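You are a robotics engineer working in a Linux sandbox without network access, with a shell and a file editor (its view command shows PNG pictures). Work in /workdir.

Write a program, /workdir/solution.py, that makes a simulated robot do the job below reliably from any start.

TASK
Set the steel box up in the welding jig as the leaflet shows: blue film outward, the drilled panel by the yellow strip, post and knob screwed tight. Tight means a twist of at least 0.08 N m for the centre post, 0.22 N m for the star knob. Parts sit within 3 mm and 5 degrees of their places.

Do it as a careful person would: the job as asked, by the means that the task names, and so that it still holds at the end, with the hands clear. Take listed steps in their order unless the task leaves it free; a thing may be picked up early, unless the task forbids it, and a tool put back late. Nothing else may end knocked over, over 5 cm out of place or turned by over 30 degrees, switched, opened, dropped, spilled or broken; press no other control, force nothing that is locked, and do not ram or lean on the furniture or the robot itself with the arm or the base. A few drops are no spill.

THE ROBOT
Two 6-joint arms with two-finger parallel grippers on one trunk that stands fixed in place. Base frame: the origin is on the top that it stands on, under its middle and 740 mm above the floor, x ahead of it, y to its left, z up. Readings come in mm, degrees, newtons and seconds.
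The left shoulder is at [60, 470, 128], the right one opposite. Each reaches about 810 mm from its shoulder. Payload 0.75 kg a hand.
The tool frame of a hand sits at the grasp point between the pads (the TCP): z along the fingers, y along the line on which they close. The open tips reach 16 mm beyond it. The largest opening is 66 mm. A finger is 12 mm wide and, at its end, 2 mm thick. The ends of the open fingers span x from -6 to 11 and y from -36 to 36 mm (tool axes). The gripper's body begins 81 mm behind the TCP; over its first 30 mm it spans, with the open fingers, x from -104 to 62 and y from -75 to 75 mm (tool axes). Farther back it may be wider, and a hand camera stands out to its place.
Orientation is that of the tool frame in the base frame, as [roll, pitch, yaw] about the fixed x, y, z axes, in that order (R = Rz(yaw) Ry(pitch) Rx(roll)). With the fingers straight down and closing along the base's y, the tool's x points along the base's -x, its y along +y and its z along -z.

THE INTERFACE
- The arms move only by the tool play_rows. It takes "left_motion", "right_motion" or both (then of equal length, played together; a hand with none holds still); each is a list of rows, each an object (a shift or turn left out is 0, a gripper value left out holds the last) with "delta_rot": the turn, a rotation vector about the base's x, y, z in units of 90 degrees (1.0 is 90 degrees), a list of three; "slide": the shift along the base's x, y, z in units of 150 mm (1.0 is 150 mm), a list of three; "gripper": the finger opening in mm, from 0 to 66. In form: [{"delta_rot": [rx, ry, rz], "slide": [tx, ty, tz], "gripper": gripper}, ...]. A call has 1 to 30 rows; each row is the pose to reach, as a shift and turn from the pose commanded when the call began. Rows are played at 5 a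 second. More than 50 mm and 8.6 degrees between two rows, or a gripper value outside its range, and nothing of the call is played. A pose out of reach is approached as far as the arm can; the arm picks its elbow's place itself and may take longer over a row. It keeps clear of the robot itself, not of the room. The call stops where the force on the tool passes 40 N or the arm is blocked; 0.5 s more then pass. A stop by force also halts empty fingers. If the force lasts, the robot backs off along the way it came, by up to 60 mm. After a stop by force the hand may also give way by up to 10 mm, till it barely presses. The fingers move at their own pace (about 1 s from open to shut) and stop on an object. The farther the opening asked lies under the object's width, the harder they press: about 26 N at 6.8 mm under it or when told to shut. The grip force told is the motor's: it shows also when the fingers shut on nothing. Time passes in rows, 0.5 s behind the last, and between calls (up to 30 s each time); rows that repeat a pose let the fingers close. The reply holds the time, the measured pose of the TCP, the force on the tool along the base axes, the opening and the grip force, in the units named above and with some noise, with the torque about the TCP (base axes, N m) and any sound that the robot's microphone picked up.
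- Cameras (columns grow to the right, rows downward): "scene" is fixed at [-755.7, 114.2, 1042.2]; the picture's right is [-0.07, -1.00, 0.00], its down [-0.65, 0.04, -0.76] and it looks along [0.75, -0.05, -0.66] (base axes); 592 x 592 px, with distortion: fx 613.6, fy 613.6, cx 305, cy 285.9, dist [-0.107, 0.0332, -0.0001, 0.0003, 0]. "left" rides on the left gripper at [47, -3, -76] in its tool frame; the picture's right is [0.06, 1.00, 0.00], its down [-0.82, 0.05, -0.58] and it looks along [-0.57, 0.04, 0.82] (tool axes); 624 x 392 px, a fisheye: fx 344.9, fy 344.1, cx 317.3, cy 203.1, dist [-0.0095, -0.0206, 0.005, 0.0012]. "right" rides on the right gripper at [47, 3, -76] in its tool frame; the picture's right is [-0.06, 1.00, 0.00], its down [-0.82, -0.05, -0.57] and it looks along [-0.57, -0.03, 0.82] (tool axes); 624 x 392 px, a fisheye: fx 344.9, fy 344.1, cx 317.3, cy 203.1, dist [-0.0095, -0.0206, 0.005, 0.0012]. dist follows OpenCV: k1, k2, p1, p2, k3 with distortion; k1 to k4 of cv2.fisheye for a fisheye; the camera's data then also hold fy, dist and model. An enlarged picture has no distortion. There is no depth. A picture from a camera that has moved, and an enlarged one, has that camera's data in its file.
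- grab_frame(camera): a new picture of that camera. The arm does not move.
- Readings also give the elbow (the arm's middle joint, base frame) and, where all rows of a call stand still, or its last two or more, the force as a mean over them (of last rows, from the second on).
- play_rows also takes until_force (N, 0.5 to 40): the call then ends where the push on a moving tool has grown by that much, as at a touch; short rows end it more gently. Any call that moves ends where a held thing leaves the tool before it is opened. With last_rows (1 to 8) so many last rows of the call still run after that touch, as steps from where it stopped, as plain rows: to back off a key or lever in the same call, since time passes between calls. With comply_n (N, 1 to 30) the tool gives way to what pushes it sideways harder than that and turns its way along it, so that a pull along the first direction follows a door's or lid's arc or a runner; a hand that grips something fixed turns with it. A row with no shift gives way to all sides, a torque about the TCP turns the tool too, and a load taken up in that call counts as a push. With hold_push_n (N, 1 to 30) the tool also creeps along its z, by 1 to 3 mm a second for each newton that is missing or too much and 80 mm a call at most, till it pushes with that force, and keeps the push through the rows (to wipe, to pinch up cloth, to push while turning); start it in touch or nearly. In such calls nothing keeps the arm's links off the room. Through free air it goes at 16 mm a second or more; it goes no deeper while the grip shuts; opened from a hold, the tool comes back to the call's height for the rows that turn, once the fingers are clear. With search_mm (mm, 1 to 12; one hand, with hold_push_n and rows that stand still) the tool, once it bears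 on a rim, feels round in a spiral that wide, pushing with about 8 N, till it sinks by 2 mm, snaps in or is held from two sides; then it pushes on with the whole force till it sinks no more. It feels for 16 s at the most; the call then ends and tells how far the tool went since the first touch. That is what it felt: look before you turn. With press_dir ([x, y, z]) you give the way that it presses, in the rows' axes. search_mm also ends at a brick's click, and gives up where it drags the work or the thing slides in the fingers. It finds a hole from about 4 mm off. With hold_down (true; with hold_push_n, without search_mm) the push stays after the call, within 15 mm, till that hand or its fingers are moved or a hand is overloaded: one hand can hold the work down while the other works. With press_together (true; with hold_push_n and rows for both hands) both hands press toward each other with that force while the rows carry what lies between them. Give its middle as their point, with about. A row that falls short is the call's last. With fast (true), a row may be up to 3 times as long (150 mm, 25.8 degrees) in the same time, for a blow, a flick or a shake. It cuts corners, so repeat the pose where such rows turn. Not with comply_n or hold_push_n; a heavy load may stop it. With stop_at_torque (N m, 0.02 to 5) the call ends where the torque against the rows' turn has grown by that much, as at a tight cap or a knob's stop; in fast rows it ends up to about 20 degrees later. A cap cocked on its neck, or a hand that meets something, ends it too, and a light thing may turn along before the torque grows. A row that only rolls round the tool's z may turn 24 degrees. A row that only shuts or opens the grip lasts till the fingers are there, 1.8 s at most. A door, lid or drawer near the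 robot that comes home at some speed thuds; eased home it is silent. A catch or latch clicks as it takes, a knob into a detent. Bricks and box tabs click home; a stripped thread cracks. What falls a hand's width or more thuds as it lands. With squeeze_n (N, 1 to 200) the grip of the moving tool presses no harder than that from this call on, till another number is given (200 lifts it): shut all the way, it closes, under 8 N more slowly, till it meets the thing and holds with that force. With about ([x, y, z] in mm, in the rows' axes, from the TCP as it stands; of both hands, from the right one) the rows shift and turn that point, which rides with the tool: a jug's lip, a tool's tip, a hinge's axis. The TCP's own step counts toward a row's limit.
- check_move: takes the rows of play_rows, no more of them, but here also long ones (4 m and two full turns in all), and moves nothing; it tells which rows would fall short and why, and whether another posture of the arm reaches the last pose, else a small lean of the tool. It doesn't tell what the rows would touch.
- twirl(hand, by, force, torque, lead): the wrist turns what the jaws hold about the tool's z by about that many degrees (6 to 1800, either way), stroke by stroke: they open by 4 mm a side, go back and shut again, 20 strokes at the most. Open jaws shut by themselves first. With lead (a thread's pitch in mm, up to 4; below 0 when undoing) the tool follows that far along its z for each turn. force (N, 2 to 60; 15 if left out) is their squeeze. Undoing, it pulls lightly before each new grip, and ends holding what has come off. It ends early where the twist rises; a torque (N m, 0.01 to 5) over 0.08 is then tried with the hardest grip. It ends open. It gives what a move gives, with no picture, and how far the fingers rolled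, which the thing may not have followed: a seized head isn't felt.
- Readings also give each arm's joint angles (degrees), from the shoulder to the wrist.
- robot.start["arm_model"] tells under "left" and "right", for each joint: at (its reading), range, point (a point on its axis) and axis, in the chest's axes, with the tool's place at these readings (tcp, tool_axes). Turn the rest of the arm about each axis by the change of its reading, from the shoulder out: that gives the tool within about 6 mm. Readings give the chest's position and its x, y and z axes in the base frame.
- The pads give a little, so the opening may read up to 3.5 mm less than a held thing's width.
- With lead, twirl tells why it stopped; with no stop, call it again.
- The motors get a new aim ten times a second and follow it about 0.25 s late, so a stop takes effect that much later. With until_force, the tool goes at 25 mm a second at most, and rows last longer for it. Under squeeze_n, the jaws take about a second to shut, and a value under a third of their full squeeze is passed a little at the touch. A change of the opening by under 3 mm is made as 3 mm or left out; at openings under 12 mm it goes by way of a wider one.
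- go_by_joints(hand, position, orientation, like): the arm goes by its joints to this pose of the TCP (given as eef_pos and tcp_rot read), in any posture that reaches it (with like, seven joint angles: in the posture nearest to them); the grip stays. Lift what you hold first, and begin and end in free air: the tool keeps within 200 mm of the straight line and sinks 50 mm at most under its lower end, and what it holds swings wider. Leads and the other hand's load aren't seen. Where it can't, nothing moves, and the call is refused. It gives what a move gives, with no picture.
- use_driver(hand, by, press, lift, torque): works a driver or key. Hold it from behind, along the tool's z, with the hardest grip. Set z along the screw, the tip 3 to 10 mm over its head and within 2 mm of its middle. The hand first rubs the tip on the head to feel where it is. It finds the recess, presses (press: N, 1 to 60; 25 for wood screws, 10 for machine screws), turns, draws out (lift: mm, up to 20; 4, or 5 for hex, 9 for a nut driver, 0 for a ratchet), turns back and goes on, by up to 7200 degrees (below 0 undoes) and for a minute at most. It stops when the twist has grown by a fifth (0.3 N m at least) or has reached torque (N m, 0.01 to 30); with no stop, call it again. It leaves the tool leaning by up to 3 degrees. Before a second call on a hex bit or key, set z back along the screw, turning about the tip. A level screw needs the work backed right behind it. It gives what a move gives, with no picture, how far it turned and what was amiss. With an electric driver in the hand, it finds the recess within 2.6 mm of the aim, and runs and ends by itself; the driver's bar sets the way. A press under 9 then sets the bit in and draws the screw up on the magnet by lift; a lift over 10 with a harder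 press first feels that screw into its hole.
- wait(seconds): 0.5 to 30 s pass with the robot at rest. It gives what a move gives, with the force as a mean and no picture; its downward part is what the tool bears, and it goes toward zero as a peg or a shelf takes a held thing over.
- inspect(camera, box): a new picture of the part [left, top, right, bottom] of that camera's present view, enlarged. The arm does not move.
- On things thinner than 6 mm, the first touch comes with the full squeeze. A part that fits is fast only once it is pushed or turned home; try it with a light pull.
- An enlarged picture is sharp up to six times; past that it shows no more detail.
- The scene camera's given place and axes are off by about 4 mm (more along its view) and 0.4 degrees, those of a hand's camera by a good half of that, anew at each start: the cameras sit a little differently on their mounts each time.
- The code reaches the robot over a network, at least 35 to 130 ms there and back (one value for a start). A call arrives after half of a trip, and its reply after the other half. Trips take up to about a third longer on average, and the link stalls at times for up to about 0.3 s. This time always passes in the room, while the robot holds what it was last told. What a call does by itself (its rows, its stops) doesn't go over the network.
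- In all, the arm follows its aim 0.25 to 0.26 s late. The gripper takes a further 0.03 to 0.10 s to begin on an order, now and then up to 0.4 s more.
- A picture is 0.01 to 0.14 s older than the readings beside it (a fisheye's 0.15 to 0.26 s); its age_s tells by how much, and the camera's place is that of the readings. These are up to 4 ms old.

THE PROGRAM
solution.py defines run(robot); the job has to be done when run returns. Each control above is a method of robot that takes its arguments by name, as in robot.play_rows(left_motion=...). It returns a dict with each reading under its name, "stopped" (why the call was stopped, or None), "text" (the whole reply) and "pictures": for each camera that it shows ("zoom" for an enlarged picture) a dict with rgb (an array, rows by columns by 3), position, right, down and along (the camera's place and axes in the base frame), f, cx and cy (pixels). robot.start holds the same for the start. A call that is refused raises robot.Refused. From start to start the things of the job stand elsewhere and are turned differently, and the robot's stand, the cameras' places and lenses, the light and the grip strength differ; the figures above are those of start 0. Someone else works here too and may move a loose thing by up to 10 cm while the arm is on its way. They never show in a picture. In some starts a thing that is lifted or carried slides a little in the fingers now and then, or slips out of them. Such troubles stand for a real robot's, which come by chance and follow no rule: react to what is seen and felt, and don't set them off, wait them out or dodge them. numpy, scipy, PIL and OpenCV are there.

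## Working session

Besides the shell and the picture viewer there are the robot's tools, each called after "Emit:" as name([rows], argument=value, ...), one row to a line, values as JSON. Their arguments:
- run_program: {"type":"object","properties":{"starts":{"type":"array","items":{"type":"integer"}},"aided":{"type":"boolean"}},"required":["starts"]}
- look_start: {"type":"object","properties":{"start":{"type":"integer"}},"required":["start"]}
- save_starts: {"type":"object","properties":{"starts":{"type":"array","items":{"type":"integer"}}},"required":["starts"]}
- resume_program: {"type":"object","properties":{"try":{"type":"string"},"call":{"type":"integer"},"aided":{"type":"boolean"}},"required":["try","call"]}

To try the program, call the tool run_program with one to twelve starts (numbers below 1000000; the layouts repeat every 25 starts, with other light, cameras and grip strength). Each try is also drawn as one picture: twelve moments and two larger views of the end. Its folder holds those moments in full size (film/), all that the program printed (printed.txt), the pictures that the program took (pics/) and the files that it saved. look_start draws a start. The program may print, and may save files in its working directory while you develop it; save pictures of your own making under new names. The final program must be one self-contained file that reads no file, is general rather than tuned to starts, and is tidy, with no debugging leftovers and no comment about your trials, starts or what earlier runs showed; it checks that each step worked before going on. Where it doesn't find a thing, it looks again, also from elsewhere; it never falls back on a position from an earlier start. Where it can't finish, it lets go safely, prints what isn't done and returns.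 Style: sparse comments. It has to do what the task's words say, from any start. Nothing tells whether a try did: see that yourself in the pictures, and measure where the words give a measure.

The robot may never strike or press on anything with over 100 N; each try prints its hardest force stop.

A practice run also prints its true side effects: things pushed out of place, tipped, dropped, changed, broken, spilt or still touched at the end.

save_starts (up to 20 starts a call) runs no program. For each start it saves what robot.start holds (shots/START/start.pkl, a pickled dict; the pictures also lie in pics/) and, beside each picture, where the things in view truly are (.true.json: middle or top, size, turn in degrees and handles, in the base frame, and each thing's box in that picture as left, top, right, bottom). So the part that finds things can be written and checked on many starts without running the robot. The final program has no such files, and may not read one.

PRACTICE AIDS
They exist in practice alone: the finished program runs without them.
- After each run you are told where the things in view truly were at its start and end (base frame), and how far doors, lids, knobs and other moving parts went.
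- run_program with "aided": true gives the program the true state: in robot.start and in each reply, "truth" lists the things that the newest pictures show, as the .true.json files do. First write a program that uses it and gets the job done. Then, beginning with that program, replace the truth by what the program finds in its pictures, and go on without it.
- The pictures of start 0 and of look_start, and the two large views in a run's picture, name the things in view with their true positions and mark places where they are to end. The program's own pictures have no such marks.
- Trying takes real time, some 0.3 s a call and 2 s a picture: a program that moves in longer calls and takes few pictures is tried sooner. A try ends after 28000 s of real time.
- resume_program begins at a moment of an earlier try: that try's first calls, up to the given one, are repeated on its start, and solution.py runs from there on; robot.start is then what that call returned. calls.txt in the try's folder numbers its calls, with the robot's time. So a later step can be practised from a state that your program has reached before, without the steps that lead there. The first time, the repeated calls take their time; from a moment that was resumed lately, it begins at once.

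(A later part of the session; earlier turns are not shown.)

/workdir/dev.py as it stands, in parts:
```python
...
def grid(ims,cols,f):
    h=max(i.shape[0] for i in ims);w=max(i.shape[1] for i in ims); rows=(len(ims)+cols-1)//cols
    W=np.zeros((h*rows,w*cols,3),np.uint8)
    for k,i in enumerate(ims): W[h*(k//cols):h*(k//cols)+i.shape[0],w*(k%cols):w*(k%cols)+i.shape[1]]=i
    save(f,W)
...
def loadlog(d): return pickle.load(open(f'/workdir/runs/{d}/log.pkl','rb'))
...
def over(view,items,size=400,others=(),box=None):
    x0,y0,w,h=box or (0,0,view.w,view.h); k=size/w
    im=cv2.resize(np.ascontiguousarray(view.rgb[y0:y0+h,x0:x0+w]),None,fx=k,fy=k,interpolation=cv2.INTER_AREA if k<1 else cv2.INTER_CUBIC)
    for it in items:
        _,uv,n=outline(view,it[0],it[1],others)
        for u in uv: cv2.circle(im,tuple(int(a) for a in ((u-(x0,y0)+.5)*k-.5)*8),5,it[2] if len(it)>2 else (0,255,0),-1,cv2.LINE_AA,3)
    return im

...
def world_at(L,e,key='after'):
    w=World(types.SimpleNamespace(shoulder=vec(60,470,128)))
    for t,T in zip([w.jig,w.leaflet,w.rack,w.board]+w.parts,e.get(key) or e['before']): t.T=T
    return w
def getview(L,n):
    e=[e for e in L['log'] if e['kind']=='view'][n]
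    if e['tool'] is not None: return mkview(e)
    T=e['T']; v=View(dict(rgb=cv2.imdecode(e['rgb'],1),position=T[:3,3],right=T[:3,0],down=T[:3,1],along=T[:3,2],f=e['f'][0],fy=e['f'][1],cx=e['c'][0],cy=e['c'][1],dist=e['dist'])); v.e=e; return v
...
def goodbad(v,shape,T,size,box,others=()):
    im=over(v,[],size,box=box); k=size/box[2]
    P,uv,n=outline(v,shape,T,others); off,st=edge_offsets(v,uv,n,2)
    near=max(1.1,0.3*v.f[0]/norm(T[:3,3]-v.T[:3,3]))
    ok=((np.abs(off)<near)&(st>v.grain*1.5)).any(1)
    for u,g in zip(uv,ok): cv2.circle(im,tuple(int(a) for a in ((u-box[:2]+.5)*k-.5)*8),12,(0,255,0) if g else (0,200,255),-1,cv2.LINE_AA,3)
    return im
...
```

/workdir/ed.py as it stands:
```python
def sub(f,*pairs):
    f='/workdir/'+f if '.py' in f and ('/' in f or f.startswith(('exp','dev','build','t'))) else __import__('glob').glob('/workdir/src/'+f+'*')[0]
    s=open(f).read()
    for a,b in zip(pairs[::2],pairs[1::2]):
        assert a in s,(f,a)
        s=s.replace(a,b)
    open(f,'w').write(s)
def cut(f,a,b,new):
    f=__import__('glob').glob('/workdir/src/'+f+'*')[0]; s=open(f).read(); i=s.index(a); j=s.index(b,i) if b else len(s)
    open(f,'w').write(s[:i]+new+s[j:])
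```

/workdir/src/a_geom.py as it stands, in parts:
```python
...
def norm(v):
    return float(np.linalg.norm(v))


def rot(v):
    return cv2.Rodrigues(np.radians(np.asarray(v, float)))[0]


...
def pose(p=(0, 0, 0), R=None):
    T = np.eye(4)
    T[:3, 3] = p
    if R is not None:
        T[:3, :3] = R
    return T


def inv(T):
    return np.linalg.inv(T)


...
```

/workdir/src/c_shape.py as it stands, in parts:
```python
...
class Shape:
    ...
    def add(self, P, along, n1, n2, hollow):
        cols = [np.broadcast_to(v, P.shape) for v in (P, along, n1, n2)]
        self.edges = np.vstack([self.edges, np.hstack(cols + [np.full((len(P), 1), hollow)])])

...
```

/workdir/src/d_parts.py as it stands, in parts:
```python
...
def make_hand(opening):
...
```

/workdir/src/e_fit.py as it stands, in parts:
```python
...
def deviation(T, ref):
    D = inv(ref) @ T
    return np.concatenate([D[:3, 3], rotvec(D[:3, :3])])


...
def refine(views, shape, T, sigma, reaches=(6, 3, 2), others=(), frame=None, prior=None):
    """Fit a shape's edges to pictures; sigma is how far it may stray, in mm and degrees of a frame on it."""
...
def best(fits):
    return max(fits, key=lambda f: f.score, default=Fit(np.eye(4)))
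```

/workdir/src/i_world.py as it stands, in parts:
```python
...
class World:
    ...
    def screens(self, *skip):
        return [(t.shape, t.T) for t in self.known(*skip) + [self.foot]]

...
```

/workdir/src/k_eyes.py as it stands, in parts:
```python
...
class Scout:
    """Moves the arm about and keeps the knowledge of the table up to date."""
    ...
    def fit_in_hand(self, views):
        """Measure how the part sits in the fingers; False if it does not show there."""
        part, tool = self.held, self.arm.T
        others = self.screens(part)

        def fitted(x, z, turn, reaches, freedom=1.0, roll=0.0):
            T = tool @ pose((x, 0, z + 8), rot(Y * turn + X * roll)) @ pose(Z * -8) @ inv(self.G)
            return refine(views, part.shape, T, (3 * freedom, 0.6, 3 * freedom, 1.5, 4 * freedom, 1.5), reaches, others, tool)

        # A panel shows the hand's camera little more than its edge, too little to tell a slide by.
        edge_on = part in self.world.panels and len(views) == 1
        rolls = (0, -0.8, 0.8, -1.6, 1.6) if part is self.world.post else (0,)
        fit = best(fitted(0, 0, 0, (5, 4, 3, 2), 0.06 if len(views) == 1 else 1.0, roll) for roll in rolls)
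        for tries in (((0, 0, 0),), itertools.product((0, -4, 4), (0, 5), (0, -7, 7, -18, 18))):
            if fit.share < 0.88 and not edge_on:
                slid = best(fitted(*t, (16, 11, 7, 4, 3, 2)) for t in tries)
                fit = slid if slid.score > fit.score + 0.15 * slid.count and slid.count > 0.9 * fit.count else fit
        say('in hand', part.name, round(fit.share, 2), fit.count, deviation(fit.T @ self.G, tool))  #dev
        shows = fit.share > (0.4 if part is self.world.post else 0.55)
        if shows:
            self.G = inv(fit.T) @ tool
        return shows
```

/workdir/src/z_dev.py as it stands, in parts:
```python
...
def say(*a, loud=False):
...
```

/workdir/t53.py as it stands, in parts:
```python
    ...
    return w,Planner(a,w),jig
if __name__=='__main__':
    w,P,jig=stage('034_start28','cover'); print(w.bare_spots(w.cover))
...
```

```bash
cd /workdir; sed -n 90,200p dev.py; cat hv.py; sed -n 600,634p runs/037_start23/say.txt | cut -c1-200
```

```text
    return w
def getview(L,n):
    e=[e for e in L['log'] if e['kind']=='view'][n]
    if e['tool'] is not None: return mkview(e)
    T=e['T']; v=View(dict(rgb=cv2.imdecode(e['rgb'],1),position=T[:3,3],right=T[:3,0],down=T[:3,1],along=T[:3,2],f=e['f'][0],fy=e['f'][1],cx=e['c'][0],cy=e['c'][1],dist=e['dist'])); v.e=e; return v
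def showviews(d,ns,size=624,cols=2,plain=False,box=None):
    L=loadlog(d); ims=[]
    for n in ns:
        v=getview(L,n); w=world_at(L,v.e); bx=box or (0,0,v.w,v.h); k=size/bx[2]
        im=over(v,[],size,box=bx)
        if not plain:
          for t in w.known(w.trunk):
            _,uv,_=outline(v,t.shape,t.T,w.screens(t))
            for u in uv[::2]: cv2.circle(im,tuple(int(a) for a in ((u-bx[:2]+.5)*k-.5)*8),4,(0,255,0) if isinstance(t,Part) else (255,0,255),-1,cv2.LINE_AA,3)
        cv2.putText(im,str(n),(4,16),0,.55,(255,255,0),2); ims.append(im)
    grid(ims,cols,'/tmp/a.png')
TAG=['']
def goodbad(v,shape,T,size,box,others=()):
    im=over(v,[],size,box=box); k=size/box[2]
    P,uv,n=outline(v,shape,T,others); off,st=edge_offsets(v,uv,n,2)
    near=max(1.1,0.3*v.f[0]/norm(T[:3,3]-v.T[:3,3]))
    ok=((np.abs(off)<near)&(st>v.grain*1.5)).any(1)
    for u,g in zip(uv,ok): cv2.circle(im,tuple(int(a) for a in ((u-box[:2]+.5)*k-.5)*8),12,(0,255,0) if g else (0,200,255),-1,cv2.LINE_AA,3)
    return im
def heldview(d,n):
    L=loadlog(d); v=getview(L,n); w=world_at(L,v.e); return v,w,w.parts[v.e['held']]
from dev import *
ims=[]
for a in sys.argv[1:]:
    d,n=a.split(':'); d=d.replace('_','_start'); v,w,p=heldview(d,int(n))
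    box=(0,0,592,592) if v.e['tool'] is None else (180,60,270,270) if p.radius<65 else (116,0,392,392)
    if v.e['tool'] is None: box=(0,0,v.w,v.h)
    ims.append(goodbad(v,p.shape,p.T,420,box,w.screens(p)))
grid(ims,3,'/tmp/a.png')
1238 v128 in hand star knob 0.82 123 [-0.4 -0.1 1.0 -0.9 0.2 -0.6]
1241 v128 creep 1.21 1.83 [0.8 0.8 -0.1 -0.4 -0.9 -0.2]
1242 v128 creep 2.89 3.97 [0.5 0.8 -2.2 -0.4 -0.8 -0.2]
1243 v128 creep 2.37 0.97 [0.8 0.7 -2.1 -0.5 -1.0 -0.2]
1244 v128 creep 2.24 2.64 [-1.3 0.2 -2.2 -0.5 -0.6 -0.6]
1246 v128 creep 2.35 0.60 [0.8 1.1 -2.1 -0.4 -0.8 -0.1]
1247 v128 creep 2.72 2.02 [0.7 1.0 -2.0 -0.4 -0.9 -0.2]
1248 v128 creep 2.62 1.74 [0.1 0.6 -2.1 -0.5 -0.8 -0.3]
1249 v128 creep 2.50 0.64 [0.0 0.4 -2.1 -0.6 -0.9 -0.3]
1254 v128 plan star knob(613,332,11.0 t1 y30) cost 2.1 width 40 opening 56 lean 1  [-14.3 63.3 33.9 4.2 84.2 167.5]
1254 v128 go 2
   TRUTH star knob [613.0 347.0 12.0] y91 t0
1259 v129 review star knob(613,332,11.0 t1 y30) 0.56 99 [0.7 1.3 0.3 -1.0 -0.5 2.2]
1259 v129 review peg board(560,452,4.1 t0 y44) 0.75 124 [0.2 0.0 0.3 0.3 0.0 0.1]
1259 v129 found star knob(343,484,18.4 t90 y-20)
1259 v129 plan star knob(343,484,18.4 t90 y-20) cost 5.2 width 40 opening 56 lean 45  [-28.8 20.8 124.5 55.7 62.0 -131.2]
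1259 v129 go 2
1282 v130 review star knob(343,484,18.4 t90 y-20) 0.13 19 [2.4 -10.3 -15.8 -35.2 27.2 13.9]
1282 v130 review peg board(560,452,4.4 t0 y44) 0.94 184 [4.9 -1.6 0.4 -0.4 -0.3 0.2]
1282 v130 go 1
1293 v131 go 1
1297 v132 go 1
1302 v133 found star knob(611,333,11.9 t0 y31)
1302 v133 plan star knob(611,333,11.9 t0 y31) cost 1.8 width 40 opening 56 lean 0  [-13.9 61.6 37.0 3.9 81.7 -133.1]
1302 v133 go 1
1312 v134 review star knob(611,333,11.9 t0 y31) 0.74 129 [1.0 -0.6 -0.5 -0.1 -0.0 -2.4]
1312 v134 review peg board(565,455,4.7 t0 y45) 0.78 137 [-4.7 0.9 0.5 0.1 0.0 -0.2]
1324 v134 creep 2.53 1.16 [-0.7 -0.0 -3.6 -0.1 -0.0 -0.3]
1325 v134 creep 1.15 1.80 [0.3 -0.4 -0.7 -0.1 0.2 -0.3]
1325 v134 at grip [0.3 -0.4 -0.7 -0.1 0.2 -0.3]
1327 v134 gripped 38.50 [0.3 -0.4 -0.7 -0.1 0.2 -0.3]
1328 v134 lifted [0.3 0.6 0.2 0.1 -0.1 -0.1] 38.50
1328 v134 go 1
1338 v135 anchor 0.83 373 [-0.2 -0.2 -0.9 -0.2 -0.3 0.1]
1338 v135 in hand star knob 0.82 104 [3.0 -0.1 2.2 -0.2 -16.4 -0.2]
```

```bash
cd /workdir; cat src/e_fit.py; sed -n '/def make_knob/,/^def /p' src/d_parts.py;  sed -n '/def make_post/,/^def /p' src/d_parts.py
```

```text
def sample(image, uv):
    flat = uv.reshape(-1, 2).astype(np.float32)
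    pad = -len(flat) % 1024
    grid = np.vstack([flat, np.zeros((pad, 2), np.float32)]).reshape(-1, 1024, 2)
    out = cv2.remap(image, grid, None, cv2.INTER_LINEAR, borderMode=cv2.BORDER_REPLICATE)
    return out.reshape((-1,) + image.shape[2:])[:len(flat)].reshape(uv.shape[:-1] + image.shape[2:])


def screened(P, eye, others, grow):
    hidden = np.zeros(len(P), bool)
    for shape, T in others:
        hidden |= shape.hides(apply(inv(T), P), apply(inv(T), eye), grow)
    return hidden


class Group:
    """Shapes that keep their poses to one another."""

    round = False

    def __init__(self, members):
        self.members = members

    def seen_from(self, eye):
        points, directions = [], []
        for k, (shape, T) in enumerate(self.members):
            P, D = shape.seen_from(apply(inv(T), eye))
            P = apply(T, P)
            keep = ~screened(P, eye, self.members[:k] + self.members[k + 1:], 0.5)
            points.append(P[keep])
            directions.append(D[keep] @ T[:3, :3].T)
        return np.vstack(points), np.vstack(directions)


def outline(view, shape, T, others=()):
    """Edge points of a shape that the picture can show: model points, pixels and their normals."""
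    eye = view.T[:3, 3]
    P, D = shape.seen_from(apply(inv(T), eye))
    W = apply(T, P)
    uv = view.project(W)
    along = view.project(apply(T, P + 0.2 * D)) - uv
    keep = view.inside(uv, 3) & ((W - eye) @ view.T[:3, 2] > 5)
    keep &= np.linalg.norm(along, axis=1) > 0.04 * view.f[0] / np.linalg.norm(W - eye, axis=1)
    keep[keep] = view.past_fingers(W[keep], uv[keep])
    keep[keep] = ~screened(W[keep], eye, [*others, *view.screens], 1.2)
    along = unit(along[keep])
    return P[keep], uv[keep], np.stack([-along[:, 1], along[:, 0]], 1)


def edge_offsets(view, uv, normals, reach):
    """Up to three edges across each point: offsets in pixels and strengths."""
    t = np.arange(-reach - 1.5, reach + 1.51, 0.5)
    along = np.stack([normals[:, 1], -normals[:, 0]], 1)
    grid = uv[:, None] + t[None, :, None] * normals[:, None]
    profile = sum(sample(view.lab, grid + k * along[:, None]) for k in (-1.2, 0, 1.2)) / 3
    g = np.linalg.norm(profile[:, 4:] - profile[:, :-4], axis=2) / 2
    a, b, c = g[:, :-2], g[:, 1:-1], g[:, 2:]
    peak = np.where((b > a) & (b >= c) & (b > 0.3 * g.max(1, keepdims=True)), b, 0)
    where = t[3:-3] + 0.25 * (a - c) / np.minimum(a - 2 * b + c, -1e-6)
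    best = np.argsort(-peak, 1)[:, :3]
    return np.take_along_axis(where, best, 1), np.take_along_axis(peak, best, 1)


def nudged(T, x):
    return T @ pose(x[:3], rot(x[3:]))


def deviation(T, ref):
    D = inv(ref) @ T
    return np.concatenate([D[:3, 3], rotvec(D[:3, :3])])


class Fit:
    def __init__(self, T, share=0.0, count=0, info=None):
        self.T, self.share, self.count = T, share, count
        self.info = np.zeros((6, 6)) if info is None else info
        self.score = count * (2 - 1 / share) if share else -1e6


def refine(views, shape, T, sigma, reaches=(6, 3, 2), others=(), frame=None, prior=None):
    """Fit a shape's edges to pictures; sigma is how far it may stray, in mm and degrees of a frame on it."""
    prior = T if prior is None else prior
    F = np.eye(4) if frame is None else inv(prior) @ frame
    A = np.kron(np.eye(2), F[:3, :3].T)
    A[:3, 3:] = F[:3, :3].T @ np.radians(np.cross(np.eye(3), F[:3, 3])).T
    stiff = A.T @ np.diag(1 / np.square(np.array(sigma, float))) @ A
    stiff[5, 5] += 1e4 * shape.round
    fit = Fit(T)
    for reach in reaches:
        found = []
        for view in views:
            P, uv, normals = outline(view, shape, T, others)
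            if len(P):
                found.append((view, P, uv, normals) + edge_offsets(view, uv, normals, reach))
        if sum(len(f[1]) for f in found) < 8:
            return Fit(T)
        for width in (1.0, 0.7, 0.5, 0.4):
            width = max(1.1, width * reach)
            info, pull, good, total = np.zeros((6, 6)), np.zeros(6), 0, 0
            for view, P, uv, normals, offsets, strength in found:
                now = view.project(apply(T, P))
                slope = np.stack([((view.project(apply(T, P + 0.05 * e)) - now) * normals).sum(1) / 0.05
                                  for e in np.eye(3)], 1)
                J = np.hstack([slope, np.cross(P, slope) * np.pi / 180])
                miss = offsets - ((now - uv) * normals).sum(1)[:, None]
                trust = np.clip((strength - view.grain) / (3 * view.grain), 0, 1)
                weight = trust * np.maximum(1 - (miss / (1.5 * width)) ** 2, 0) ** 2
                pick = np.arange(len(P)), weight.argmax(1)
                w, miss = weight[pick], miss[pick]
                info += J.T @ (J * w[:, None])
                pull += J.T @ (w * miss)
                near = max(1.1, 0.3 * view.f[0] / norm(T[:3, 3] - view.T[:3, 3]))
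                good += int(((w > 0.1) & (np.abs(miss) < near)).sum())
                total += len(P)
            T = nudged(T, np.linalg.solve(info + stiff, pull - stiff @ deviation(T, prior)))
            fit = Fit(T, good / total, good, info)
    return fit


def edge_scores(view, uv, normals, blur):
    """How well the picture's edges run along the given ones; the last but one axis is averaged."""
    t = sample(view.tensor(blur), uv)
    nx, ny = normals[..., 0], normals[..., 1]
    return (t[..., 0] * (nx * nx - ny * ny) + t[..., 1] * 2 * nx * ny).mean(-1)


def best_shift(view, shape, T, reach, others=(), blur=1.5):
    """The shift in the picture at which the shape's edges match best: (score, from, to)."""
    _, uv, normals = outline(view, shape, T, others)
    if len(uv) < 8:
        return -1.0, view.c, view.c
    thin = slice(None, None, 1 + len(uv) // 250)
    steps = np.arange(-reach, reach + 0.1, blur)
    shifts = np.stack(np.meshgrid(steps, steps), -1).reshape(-1, 2)
    scores = edge_scores(view, uv[thin] + shifts[:, None], normals[thin], blur)
    k = int(scores.argmax())
    return float(scores[k]), uv.mean(0), uv.mean(0) + shifts[k]


def search(view, shape, T, reach, yaws=(0,), others=(), about=None):
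    """For each turn about the vertical, the best level shift within reach: (score, pose), best first."""
    scale = view.f[0] / norm(T[:3, 3] - view.T[:3, 3])
    blur = min((1.2, 1.8, 2.7, 4, 6), key=lambda b: abs(b - reach * scale / 14))
    steps = np.arange(-reach, reach + 0.01, blur / scale)
    shifts = np.stack(np.meshgrid(steps, steps), -1).reshape(-1, 2)
    found = []
    for yaw in yaws:
        U = turned(T, rz(yaw), about)
        P, uv, normals = outline(view, shape, U, others)
        if len(P) >= 12:
            thin = slice(None, None, 1 + len(P) // 200)
            W = apply(U, P[thin])
            slope = np.stack([view.project(W + e) - uv[thin] for e in (X, Y)])
            scores = edge_scores(view, uv[thin] + np.tensordot(shifts, slope, 1), normals[thin], blur)
            k = int(scores.argmax())
            found.append((float(scores[k]), shifted(U, vec(*shifts[k], 0))))
    return sorted(found, key=lambda f: -f[0])


def swing(view, T, start, end):
    """The pose turned about the camera, so that one pixel goes to another."""
    a, b = view.rays(np.array([start, end])) @ view.T[:3, :3].T
    return turned(T, between(a, b), view.T[:3, 3])


def best(fits):
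    return max(fits, key=lambda f: f.score, default=Fit(np.eye(4)))
def make_knob():
    s = Shape(1.2)
    radii = 18.1 + 1.9 * np.cos(np.radians(np.arange(0, 360, 4)) * 6)
    s.prism(radial(radii - 0.3), 11.5, 23.7)
    s.walls.append((radial(radii), 12.3, 23))
    s.rod(0, 0, 9.55, 0, 11.2, (True, False))
    s.circle((0, 0, 0), 5.8, -Z)
    s.drums += [(0, 0, 15.8, 11.5, 23.7)] + [(x, y, 4.3, 11.5, 23.7) for x, y in radial(np.full(6, 15.3))]
    return s


def make_cover():
def make_post():
    s = Shape(2.0, True)
    s.rod(0, 0, 8, 0.5, 70.7, (True, False))
    s.rod(0, 0, 3.92, 72.5, 115.5, (False, False))
    s.step = 0.8
    s.circle((0, 0, 72.5), 6.4)
    s.circle((0, 0, 115.5), 3.92, Z, 1)
    s.circle((0, 0, 116.8), 2.93)
    return s


def make_disc(outer, mouth, height):
```

```bash
cd /workdir; cat > t60.py <<'E'
from dev import *
d,ns=sys.argv[1],eval(sys.argv[2])
L=loadlog(d); ims=[]
for n in ns:
    v=getview(L,n); e=v.e; w=world_at(L,e); p=w.parts[e['held']]
    T0=e['tool']@inv(e['G'])
    box=(200,90,230,230)
    ims.append(over(v,[],420,box=box))
    ims.append(goodbad(v,p.shape,T0,420,box,w.screens(p)))
    ims.append(goodbad(v,p.shape,p.T,420,box,w.screens(p)))
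grid(ims,3,'/tmp/a.png')
E
python3 t60.py 037_start23 "[135,136]"
```

```text
(no output)
```

View /tmp/a.png

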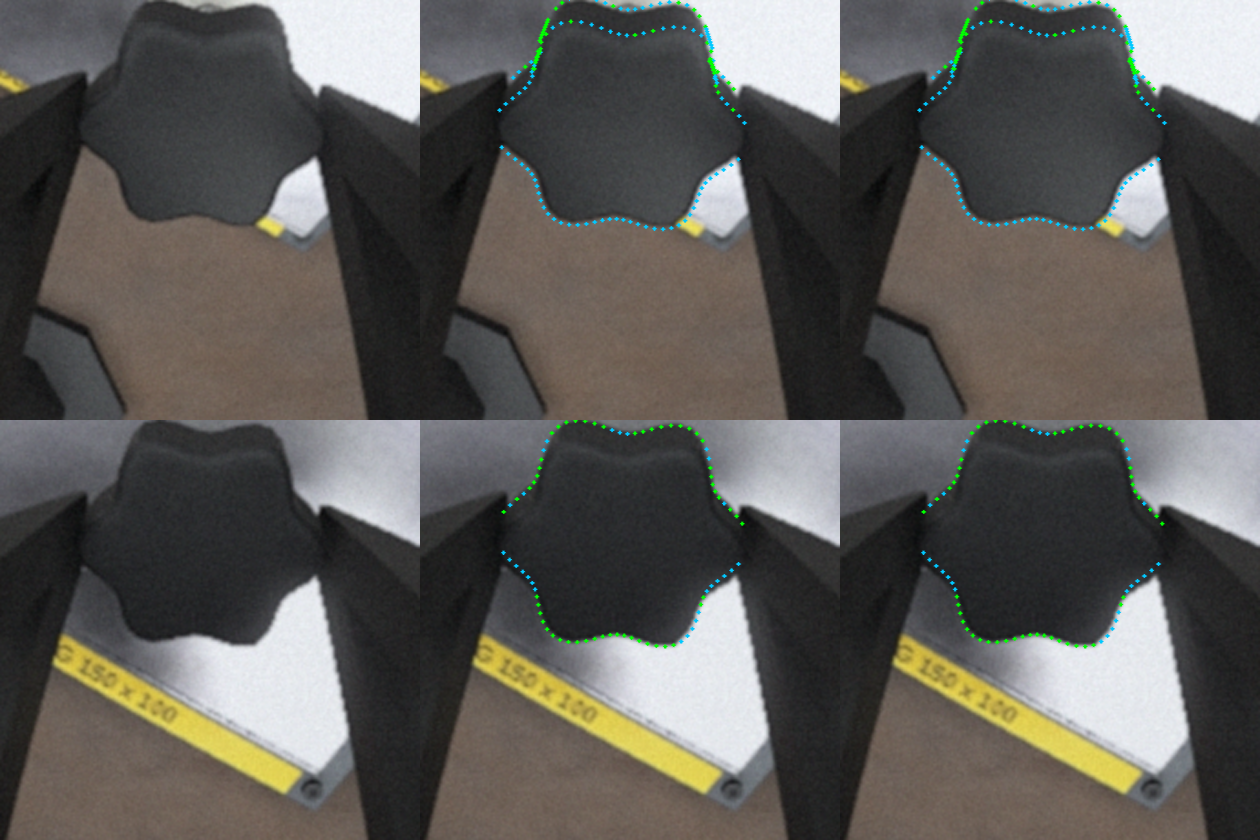

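```bash
cd /workdir; ls runs | cut -d_ -f1 | uniq -c | tail -12 | tr '\n' ' '; cat > t61.py <<'E'
import glob,re,sys,numpy as np
n=0
for f in sorted(glob.glob('runs/03[1-9]_*/say.txt')+glob.glob('runs/04*/say.txt')):
    if len(sys.argv)>1 and not f.startswith('runs/'+sys.argv[1]): continue
    for l in open(f):
        m=re.match(r'(\d+) v(\d+) in hand (.*) (\d\.\d\d) (\d+) \[(.*)\]',l)
        if m:
            n+=1
            d=np.array(m[6].split(),float)
            if np.hypot(d[0],d[2])>2.5 or abs(d[4])>4: print(f[5:-8].replace('start',''),m[2],m[3],m[4],m[5],d[[0,2,4]])
print(n)
E
python3 t61.py; cat t57.py
```

```text
      3 026       3 027       6 028       6 029       6 030       1 031       1 032       9 033       9 034      12 035      12 036      12 037 033_12 19 centre post 0.55 60 [-2.8  9.1  2.9]
033_12 20 centre post 0.91 74 [ 3.4 -8.5 -2.8]
033_12 41 slotted block 0.85 204 [ 1.2  2.8 -1.1]
033_12 67 long panel 0.83 228 [0.3 5.1 0. ]
033_15 30 slotted block 0.97 219 [-1.5  0.8  4.7]
033_15 73 short panel 0.87 190 [ 0.9  3.5 -0.4]
033_15 86 short panel 0.92 172 [-1.5 -0.3  6. ]
033_19 77 short panel 0.68 145 [-0.2  5.4  0.1]
033_19 86 short panel 0.90 281 [-0.2  3.7  0.6]
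033_19 109 washer 0.88 113 [-1.5  0.5  7.4]
033_6 43 slotted block 0.98 154 [ 1.5 -2.9 -1.3]
033_6 49 slotted block 0.30 73 [-0.9  0.9 -7.3]
033_6 76 short panel 0.82 249 [-0.4  2.6  0.2]
033_7 30 slotted block 0.29 73 [-1.5  2.8  1.7]
033_7 85 short panel 0.80 101 [-1.6  0.4  6.1]
033_7 90 short panel 0.86 151 [1.  6.3 0.3]
033_7 120 star knob 0.89 132 [-3.   3.3 -0.4]
033_7 130 star knob 0.83 111 [-1.4  1.   7. ]
034_12 19 centre post 0.63 107 [-5.7 19.9  6.5]
034_12 39 slotted block 0.97 171 [-2.1  4.5  0.5]
034_14 19 centre post 0.67 198 [-2.4  5.2  2.8]
034_25 19 centre post 0.83 259 [-0.7  2.9  0.1]
034_25 35 slotted block 0.98 173 [-1.5  4.3 -0. ]
034_25 49 slotted block 0.89 213 [ 2.6  2.5 -2.5]
034_26 25 centre post 0.94 80 [-1.8 -1.3 -4.2]
034_26 58 drilled panel 0.76 183 [-1.1 -3.9  0.3]
034_26 87 short panel 0.78 82 [ 1.2 -0.7 -4.9]
034_26 116 washer 0.86 111 [-1.4 -0.2  6. ]
034_26 117 washer 0.91 117 [-1.   0.1  5.5]
034_26 118 washer 0.85 109 [-1.6  0.3  7.2]
034_26 119 washer 0.83 105 [-0.9  0.3  4.5]
034_26 120 washer 0.84 53 [-2.3  1.6  8. ]
034_28 99 star knob 1.00 82 [-2.3  3.5  0.1]
034_41 46 slotted block 0.89 224 [ 5.2  7.  -4.4]
034_41 61 long panel 0.88 222 [ 0.3  4.1 -0.4]
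034_41 83 short panel 0.85 186 [-2.   0.4  6.4]
034_41 90 short panel 0.85 191 [-1.3 -0.6  6.4]
034_41 101 short panel 0.91 191 [-1.7  0.3  6.5]
034_41 123 star knob 0.80 104 [-3.3 -1.3  5.5]
034_43 81 short panel 0.75 120 [-2.8  0.1  0.2]
034_7 30 slotted block 0.30 59 [-0.2 -4.5  1.5]
034_7 93 cover 0.88 211 [ 1.7  5.3 -0.1]
034_7 108 star knob 0.85 129 [-0.4  2.8  0.3]
035_27 19 centre post 0.67 213 [-2.1  3.  -3.2]
035_27 31 slotted block 0.95 153 [-3.1  4.4  0.4]
035_29 21 centre post 0.58 169 [-3.3  9.7  5.4]
035_29 22 centre post 0.63 206 [-1.9  4.7 -1.6]
035_29 39 slotted block 0.94 232 [ 2.7  4.  -0.4]
035_29 55 drilled panel 0.94 378 [-0.7  3.5  0.6]
035_29 73 short panel 0.88 263 [0.3 3.8 0. ]
035_30 26 purge ring 0.82 168 [0.7 4.5 4.2]
035_30 31 slotted block 0.18 46 [-6.6 13.6  1.3]
035_30 32 slotted block 0.17 43 [-6.9 14.   1.8]
035_30 33 slotted block 0.18 45 [ 0.3  1.5 -5.4]
035_30 35 slotted block 0.16 38 [-3.6  8.6  0.5]
035_30 36 slotted block 0.15 38 [ 3.2 -2.6 -5.4]
035_30 37 slotted block 0.14 36 [ 4.3 -2.8 -5.8]
035_30 91 short panel 0.86 230 [-2.7  1.9  0.7]
035_30 95 short panel 0.88 148 [ 2.1 -2.7 -0.4]
035_31 49 slotted block 0.40 69 [ 0.4  2.8 10.1]
035_31 50 slotted block 0.41 71 [ 0.6  2.2 10.6]
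035_31 53 slotted block 0.95 170 [-1.9  4.1 -0.1]
035_31 68 long panel 0.55 210 [-1.2  8.1 -0.9]
035_31 70 long panel 0.56 160 [ 1.  -2.8  0.8]
035_33 92 cover 0.95 194 [ 0.9 -0.2 -4.1]
035_33 111 washer 0.72 66 [ 1.5  0.5 -6.9]
035_34 82 short panel 0.81 174 [0.3 6.  0.2]
035_34 110 star knob 0.78 97 [  2.3   1.4 -15.8]
035_34 111 star knob 0.72 108 [-4.4  1.1 16.8]
035_35 72 short panel 0.93 271 [-0.2  5.2  0.1]
035_35 89 cover 0.89 182 [-3.4  3.8  0.4]
035_36 24 purge ring 0.77 158 [ 0.3 -2.7 -0.3]
035_36 103 washer 0.88 109 [-3.  -1.3 -2.1]
035_38 44 slotted block 0.95 150 [-2.7  4.8 -0.1]
035_38 49 slotted block 0.96 151 [-2.1  4.  -0.1]
035_40 19 centre post 0.78 230 [-1.4  3.1  5. ]
035_42 87 short panel 0.90 185 [-1.6  3.3 -0. ]
035_42 101 washer 0.83 106 [2.1 4.7 2.3]
035_44 40 slotted block 0.61 147 [ 0.7  0.6 -4.4]
035_44 98 washer 0.87 110 [ 1.  -3.2  1.9]
035_44 100 washer 0.88 111 [-1.8  0.8  9. ]
037_20 98 washer 0.81 100 [ 0.8 -2.7 -0.5]
037_21 20 centre post 0.60 191 [-13.1  15.7   5.8]
037_23 103 star knob 0.81 104 [  3.1   1.5 -15.7]
037_23 104 star knob 0.83 68 [ 0.3  1.  -4.9]
037_23 111 star knob 0.77 115 [-4.4  0.  19.6]
037_23 113 star knob 0.77 98 [  2.2   2.3 -16. ]
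037_23 135 star knob 0.82 104 [  3.    2.2 -16.4]
037_23 137 star knob 0.80 66 [ 0.2  0.6 -4.2]
037_23 143 star knob 0.77 115 [-4.7  0.3 20.1]
037_23 146 star knob 0.81 105 [  3.    2.4 -17.1]
037_23 147 star knob 0.80 66 [-0.   1.1 -4.6]
037_23 154 star knob 0.77 114 [-4.6 -0.3 20.5]
037_23 157 star knob 0.81 103 [  2.    2.  -16.9]
037_23 160 star knob 0.80 66 [ 0.4  0.3 -4.1]
037_23 162 star knob 0.74 110 [-4.8 -0.1 20.7]
037_24 44 slotted block 0.96 155 [-0.6  3.7 -1.7]
037_24 46 slotted block 0.88 204 [ 1.6  2.6 -3.6]
037_24 71 drilled panel 0.88 288 [ 0.3  5.6 -0.3]
037_24 82 long panel 0.90 198 [-0.1  5.2  0.6]
037_24 91 short panel 0.89 173 [-0.7  2.9  0.1]
037_32 30 slotted block 0.79 130 [3.1 3.1 0.3]
037_32 96 short panel 0.86 245 [ 0.1  4.8 -0. ]
037_32 123 star knob 0.80 103 [-0.6  1.2 -5.8]
037_39 19 centre post 0.70 217 [-8.9 11.   9.8]
037_50 40 slotted block 0.86 208 [ 1.7  3.2 -0.8]
037_50 113 star knob 0.93 76 [-1.8  2.5  3.6]
037_51 72 short panel 0.76 186 [ 0.8  5.3 -0.4]
037_51 100 star knob 0.84 112 [  1.2   0.9 -13.1]
1858
from dev import *
def replay(run,n):
    L=loadlog(run); v=getview(L,n); w=world_at(L,v.e); part=w.parts[v.e['held']]; G=v.e['G']; tool=v.tool
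    part.T=tool@inv(G); others=w.screens(part)
    def fitted(x,z,turn,reaches,freedom=1.0):
        T = tool @ pose((x, 0, z + 8), rot(Y * turn)) @ pose(Z * -8) @ inv(G)
        return refine([v], part.shape, T, (3 * freedom, 0.6, 3 * freedom, 1.5, 4 * freedom, 1.5), reaches, others, tool)
    ims=[]
    for a in [(0,0,0,(5,4,3,2),.06),(0,0,0,(16,11,7,4,3,2),.06),(0,0,0,(16,11,7,4,3,2),.25),(0,0,0,(16,11,7,4,3,2),1)]:
        f=fitted(*a); print(run,n,a,round(f.share,2),f.count,round(f.score),deviation(f.T@G,tool)); ims.append(goodbad(v,part.shape,f.T,300,(230,70,180,310),others))
    return ims
ims=replay('035_start29',21)
import subprocess
print(subprocess.getoutput('grep -B3 "post does not go" runs/034_start26/say.txt'))
n=int(subprocess.getoutput('grep "post does not go" runs/034_start26/say.txt').split()[1][1:])
ims+=replay('034_start26',n)
grid(ims,4,'/tmp/a.png')
```

```bash
cd /workdir; cat > t62.py <<'E'
from dev import *
def setup(a):
    d,n=a.split(':'); n=int(n); L=loadlog(d.replace('_','_start')); v=getview(L,n); views=[v]
    if v.e['tool'] is None:
        h=getview(L,n-1); v.screens=[(make_hand(h.opening),h.tool)]; views=[h,v]; v=h
    w=world_at(L,v.e); part=w.parts[v.e['held']]; G=v.e['G']; tool=v.tool
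    part.T=tool@inv(G)
    return views,w,part,G,tool
if __name__=='__main__':
  for a in sys.argv[1:]:
    views,w,part,G,tool=setup(a); others=w.screens(part)
    down=tool[:3,:3].T@-Z
    def fitted(s,turn,reaches,sig,tsig,roll=0):
        T = tool @ pose(down*(1,0,1)*s+Z*8, rot(Y * turn+X*roll)) @ pose(Z * -8) @ inv(G)
        return refine(views, part.shape, T, (sig, 0.6, sig, 1.5, tsig, 1.5), reaches, others, tool)
    print(a,part.name,'down',down)
    S,B=(5,4,3,2),(16,11,7,4,3,2)
    for t in [(0,0,S,.18,.24),(0,0,S,3,.24),(0,0,B,3,.24),(4,0,S,3,.24),(8,0,S,3,.24),(14,0,S,3,.24),(20,0,S,3,.24),(0,0,S,3,4),(0,0,B,3,4)]:
        f=fitted(*t); print('   ',t[0],len(t[2]),t[3:],round(f.share,2),f.count,round(f.score),deviation(f.T@G,tool).round(1))
E
python3 t62.py 037_23:135 037_51:100 037_21:20 037_39:19 034_12:19 034_26:116
```

```text
037_23:135 star knob down [ 0.01 -0.01  1.  ]
    0 4 (0.18, 0.24) 0.46 68 -13 [ 0.   0.1  0.4  0.3  0.1 -1.2]
    0 4 (3, 0.24) 0.72 107 65 [-1.  -0.1  2.2 -0.7 -0.  -0.3]
    0 6 (3, 0.24) 0.72 107 65 [-1.  -0.1  2.2 -0.6 -0.  -0.3]
    4 4 (3, 0.24) 0.71 106 63 [-1.  -0.1  2.2 -0.6 -0.  -0.3]
    8 4 (3, 0.24) 0.4 61 -32 [ 0.6 -0.1  8.7 -0.1 -0.  -0.2]
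    14 4 (3, 0.24) 0.35 59 -51 [-1.1  0.2 14.3 -2.  -0.   0. ]
    20 4 (3, 0.24) 0.21 36 -102 [ 0.7  0.1 15.5 -0.2  0.   0.1]
    0 4 (3, 4) 0.69 103 57 [-0.8 -0.1  2.2 -0.6 -1.  -0.3]
    0 6 (3, 4) 0.73 60 38 [  3.   -0.1   2.2  -0.1 -16.3  -0.2]
037_51:100 star knob down [-0.48 -0.    0.88]
    0 4 (0.18, 0.24) 0.49 40 -1 [-0.2 -0.2 -0.  -1.  -0.1  3.5]
    0 4 (3, 0.24) 0.7 57 32 [-1.3 -0.4  2.1 -2.   0.   5.2]
    0 6 (3, 0.24) 0.98 79 77 [-0.9 -1.2  1.2 -3.1  0.   6.8]
    4 4 (3, 0.24) 0.84 68 55 [-2.2 -0.6  3.6 -1.6  0.   4.1]
    8 4 (3, 0.24) 0.84 68 55 [-2.2 -0.6  3.6 -1.5  0.   4.2]
    14 4 (3, 0.24) 0.85 69 57 [-2.3 -0.6  3.7 -1.4  0.   4.2]
    20 4 (3, 0.24) 0.26 21 -39 [-6.2  0.8 10.8 -0.7  0.  -1. ]
    0 4 (3, 4) 0.82 67 52 [-2.6 -0.7  2.9 -3.3  9.5  4. ]
    0 6 (3, 4) 0.82 67 52 [-2.6 -0.7  2.9 -3.3  9.5  4. ]
037_21:20 centre post down [ 0.61 -0.    0.79]
    0 4 (0.18, 0.24) 0.53 148 15 [-0.  -0.1  0.1  0.2  0.2 -0.1]
    0 4 (3, 0.24) 0.58 168 46 [-1.4 -0.1  1.9  0.3  0.  -0.2]
    0 6 (3, 0.24) 0.45 143 -30 [-5.4 -0.6  7.4  1.  -0.  -0.8]
    4 4 (3, 0.24) 0.47 140 -18 [-0.7 -0.1  4.4  0.3  0.2 -0.3]
    8 4 (3, 0.24) 0.41 122 -55 [ 0.1 -0.2  9.1  0.4  0.  -0.3]
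    14 4 (3, 0.24) 0.32 97 -112 [ 4.2 -0.3 13.5  0.5  0.  -0.4]
    20 4 (3, 0.24) 0.28 85 -132 [ 8.9 -0.7 18.9  0.8  0.  -0.6]
    0 4 (3, 4) 0.6 174 58 [-0.9 -0.1  1.3  0.3  1.3 -0.2]
    0 6 (3, 4) 0.5 161 2 [-7.1 -0.7  9.4  1.2 -3.1 -0.9]
037_39:19 centre post down [ 0.51 -0.    0.86]
    0 4 (0.18, 0.24) 0.63 175 73 [-0.1 -0.2  0.1 -0.1 -0.1  0. ]
    0 4 (3, 0.24) 0.71 208 125 [-1.8 -0.1  2.6  0.3  0.1 -0.2]
    0 6 (3, 0.24) 0.71 207 123 [-1.8 -0.1  2.7  0.3  0.  -0.2]
    4 4 (3, 0.24) 0.66 193 93 [-1.1 -0.1  5.1  0.3  0.1 -0.2]
    8 4 (3, 0.24) 0.59 179 53 [ 1.2 -0.1  8.9  0.3 -0.  -0.2]
    14 4 (3, 0.24) 0.57 202 52 [ 5.4 -0.1 13.5  0.2  0.1 -0.1]
    20 4 (3, 0.24) 0.57 208 52 [ 8.4 -0.2 19.   0.2  0.  -0.1]
    0 4 (3, 4) 0.74 216 141 [-1.6 -0.1  2.5  0.2  0.9 -0.1]
    0 6 (3, 4) 0.66 195 96 [-3.5  0.1  6.2  0.4  3.  -0.3]
034_12:19 centre post down [-0.38 -0.    0.92]
    0 4 (0.18, 0.24) 0.15 14 -63 [-0.1  0.3 -0.  -0.5  0.1 -0.2]
    0 4 (3, 0.24) 0.17 15 -60 [-0.5  0.4  0.5 -0.6  0.1 -0.2]
    0 6 (3, 0.24) 0.52 47 3 [-11.9  -0.1  18.2   0.   -0.    0. ]
    4 4 (3, 0.24) 0.28 24 -39 [-1.1  0.1  3.8 -0.5  0.  -0.2]
    8 4 (3, 0.24) 0.24 21 -46 [-5.1 -0.1  9.8 -0.3  0.  -0.1]
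    14 4 (3, 0.24) 0.38 33 -20 [-5.3 -0.4 13.4  0.2 -0.1  0.1]
    20 4 (3, 0.24) 0.34 30 -27 [-6.9 -0.1 17.  -0.3 -0.  -0.1]
    0 4 (3, 4) 0.34 39 -36 [ 0.8  0.2  3.1 -0.4  2.7 -0.2]
    0 6 (3, 4) 0.51 59 2 [-10.3  -0.4  19.2   0.3   2.    0.1]
034_26:116 washer down [ 0.51 -0.02  0.86]
    0 4 (0.18, 0.24) 0.26 34 -62 [-0.  -0.5  0.1 -1.   0.   0.6]
    0 4 (3, 0.24) 0.52 66 4 [-1.9 -0.   4.1 -0.3  0.2  0.2]
    0 6 (3, 0.24) 0.5 64 0 [-1.9 -0.   4.  -0.3  0.2  0.2]
    4 4 (3, 0.24) 0.18 26 -91 [ 2.   0.1  6.   0.1  0.  -0.1]
    8 4 (3, 0.24) 0.32 47 -54 [ 5.4 -0.3  4.2  0.3 -0.  -0.2]
    14 4 (3, 0.24) 0.1 16 -123 [ 6.   0.1 10.6  0.  -0.  -0. ]
    20 4 (3, 0.24) 0.17 25 -94 [10.2  0.  15.   0.2 -0.  -0.1]
    0 4 (3, 4) 0.87 112 95 [-1.4 -0.3 -0.2 -0.7  5.9  0.5]
    0 6 (3, 4) 0.86 111 93 [-1.4 -0.4 -0.2 -0.7  6.   0.5]
```

```bash
cd /workdir; python3 - <<'E'
from ed import *
cut('k_eyes','''        def fitted(x, z, turn, reaches, freedom=1.0, roll=0.0):''','''        say('in hand',''','''        def fitted(reaches, sliding, turning, x=0, z=0, turn=0, roll=0):
            T = tool @ pose((x, 0, z + 8), rot(Y * turn + X * roll)) @ pose(Z * -8) @ inv(self.G)
            return refine(views, part.shape, T, (sliding, 0.6, sliding, 1.5, turning, 1.5), reaches, others, tool)

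        def worth(fit):
            """The farther the part would have slid and turned, the better it has to match."""
            off = deviation(fit.T @ self.G, tool)
            return fit.score - fit.count * (0.012 * norm(off[:3]) + 0.02 * abs(off[4]))

        near, far = (5, 4, 3, 2), (16, 11, 7, 4, 3, 2)
        rolls = (0, -0.8, 0.8, -1.6, 1.6) if part is self.world.post else (0,)
        fit = best(fitted(near, *((0.2, 0.25) if len(views) == 1 else (3, 4)), roll=roll) for roll in rolls)
        # A panel shows the hand's camera little more than its edge, too little to tell a slide by.
        edge_on = part in self.world.panels and len(views) == 1
        for tries in (itertools.product((near, far), (3,), (0.25, 4)),
                      itertools.product((far,), (3,), (4,), (0, -4, 4), (0, 5), (0, -7, 7, -18, 18))):
            if fit.share < 0.88 and not edge_on:
                slid = max((fitted(*t) for t in tries), key=worth)
                fit = slid if worth(slid) > worth(fit) + 0.1 * slid.count and slid.count > 0.9 * fit.count else fit
''')
E
cat > t63.py <<'E'
from t62 import *
import re, multiprocessing as mp, functools
import dev
loadlog=functools.lru_cache(2)(dev.loadlog)
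import t62; t62.loadlog=loadlog
def job(f):
    out=[]; run=f[5:-8].replace('start',''); seen=set()
    for l in open(f):
        m=re.match(r'(\d+) v(\d+) in hand (.*) (\d\.\d\d) (\d+) \[(.*)\]',l)
        if not m or m[2] in seen: continue
        seen.add(m[2]); d=np.array(m[6].split(),float)
        if float(m[4])>0.88 and np.abs(d[[0,2,4]]).max()<0.8: continue
        try: views,w,part,G,tool=setup(run+':'+m[2])
        except Exception as e: continue
        s=Scout.__new__(Scout); s.held,s.G,s.world=part,G,w; s.arm=types.SimpleNamespace(T=tool)
        got=[]; dev.say=lambda *a,**k: got.append(a)
        s.fit_in_hand(views); a=got[-1]; n=a[4]
        if np.hypot(*(n-d)[[0,2]])>1.5 or abs((n-d)[4])>2.5: out.append('%s:%s %s old %s %s %s new %.2f %d %s'%(run,m[2],m[3],m[4],m[5],d[[0,2,4]],a[2],a[3],n[[0,2,4]].round(1)))
    return out
if __name__=='__main__':
    fs=sorted(sum((glob.glob('runs/%s_*/say.txt'%r) for r in sys.argv[1:]),[]))
    with mp.Pool(2) as p:
        for o in p.imap(job,fs):
            for l in o: print(l,flush=True)
E
time OMP_NUM_THREADS=1 OPENBLAS_NUM_THREADS=1 timeout 570 python3 t63.py 037
```

```text
037_21:20 centre post old 0.60 191 [-13.1  15.7   5.8] new 0.60 174 [-0.9  1.3  1.3]
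037_22:104 washer old 0.77 89 [ 0.2  0.9 -3.8] new 0.82 75 [-0.7  1.5  0. ]
037_23:103 star knob old 0.81 104 [  3.1   1.5 -15.7] new 0.70 105 [-0.7  1.6 -0.1]
037_23:111 star knob old 0.77 115 [-4.4  0.  19.6] new 0.73 60 [ 0.  -0.1 -0. ]
037_23:113 star knob old 0.77 98 [  2.2   2.3 -16. ] new 0.70 104 [-1.8  2.3  0.3]
037_23:135 star knob old 0.82 104 [  3.    2.2 -16.4] new 0.72 107 [-1.   2.2 -0. ]
037_23:143 star knob old 0.77 115 [-4.7  0.3 20.1] new 0.74 61 [ 0.2 -0.   0. ]
037_23:146 star knob old 0.81 105 [  3.    2.4 -17.1] new 0.66 99 [-0.8  2.2 -0.1]
037_23:154 star knob old 0.77 114 [-4.6 -0.3 20.5] new 0.79 65 [ 0.3 -0.4 -1.2]
037_23:157 star knob old 0.81 103 [  2.    2.  -16.9] new 0.69 103 [-2.   2.1 -0.1]
037_23:160 star knob old 0.80 66 [ 0.4  0.3 -4.1] new 0.76 62 [-0.  -0.1 -0.1]
037_23:162 star knob old 0.74 110 [-4.8 -0.1 20.7] new 0.73 60 [ 0.1 -0.1  0. ]
037_32:123 star knob old 0.80 103 [-0.6  1.2 -5.8] new 0.87 106 [-2.2  3.5 -2.6]
037_39:19 centre post old 0.70 217 [-8.9 11.   9.8] new 0.74 216 [-1.6  2.5  0.9]
037_51:100 star knob old 0.84 112 [  1.2   0.9 -13.1] new 0.94 76 [-0.9  1.2  0. ]
real	3m39.073s
user	7m8.487s
sys	0m0.523s
```

```bash
cd /workdir; cat t47.py; python3 t47.py knob 037_23:129 037_23:134 037_23:145 037_20:103 2>&1 | tail -5; grep -h "review star knob" runs/037_start*/say.txt | awk '{print $7}' | tr '\n' ' '
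```

```text
from dev import *
ims=[]
for a in sys.argv[2:]:
    d,n=a.split(':'); d=d.replace('_','_start'); L=loadlog(d); v=getview(L,int(n)); w=world_at(L,v.e); p=eval('w.'+sys.argv[1])
    if p.T is None: p.T=getattr(world_at(L,v.e,'before'),sys.argv[1]).T
    c=v.project(p.centre); r=int(p.radius*v.f[0]/norm(p.centre-v.T[:3,3])*1.3); box=(int(max(c[0]-r,0)),int(max(c[1]-r,0)),2*r,2*r)
    ims+=[over(v,[],310,box=box),goodbad(v,p.shape,p.T,310,box,w.screens(p))]
grid(ims,4,'/tmp/a.png')
y26) y26) y-0) y2) y2) y1) y-60) y15) y-0) y-31) y-31) y-31) y-135) y120) y-135) y21) y152) y30) y-20) y31) y-164) y15) y-135) y45) y22) y20) y55) y56) y0) y61) y61) y60) y0) y12) y-165) y0) y41) y42) y-140) y40) y-60) y-4) y-29) y135) y-44) y135) y-52) y-48) y-50) y15) y49) y50) y-10) y49) y-10) y15) y13) 
```

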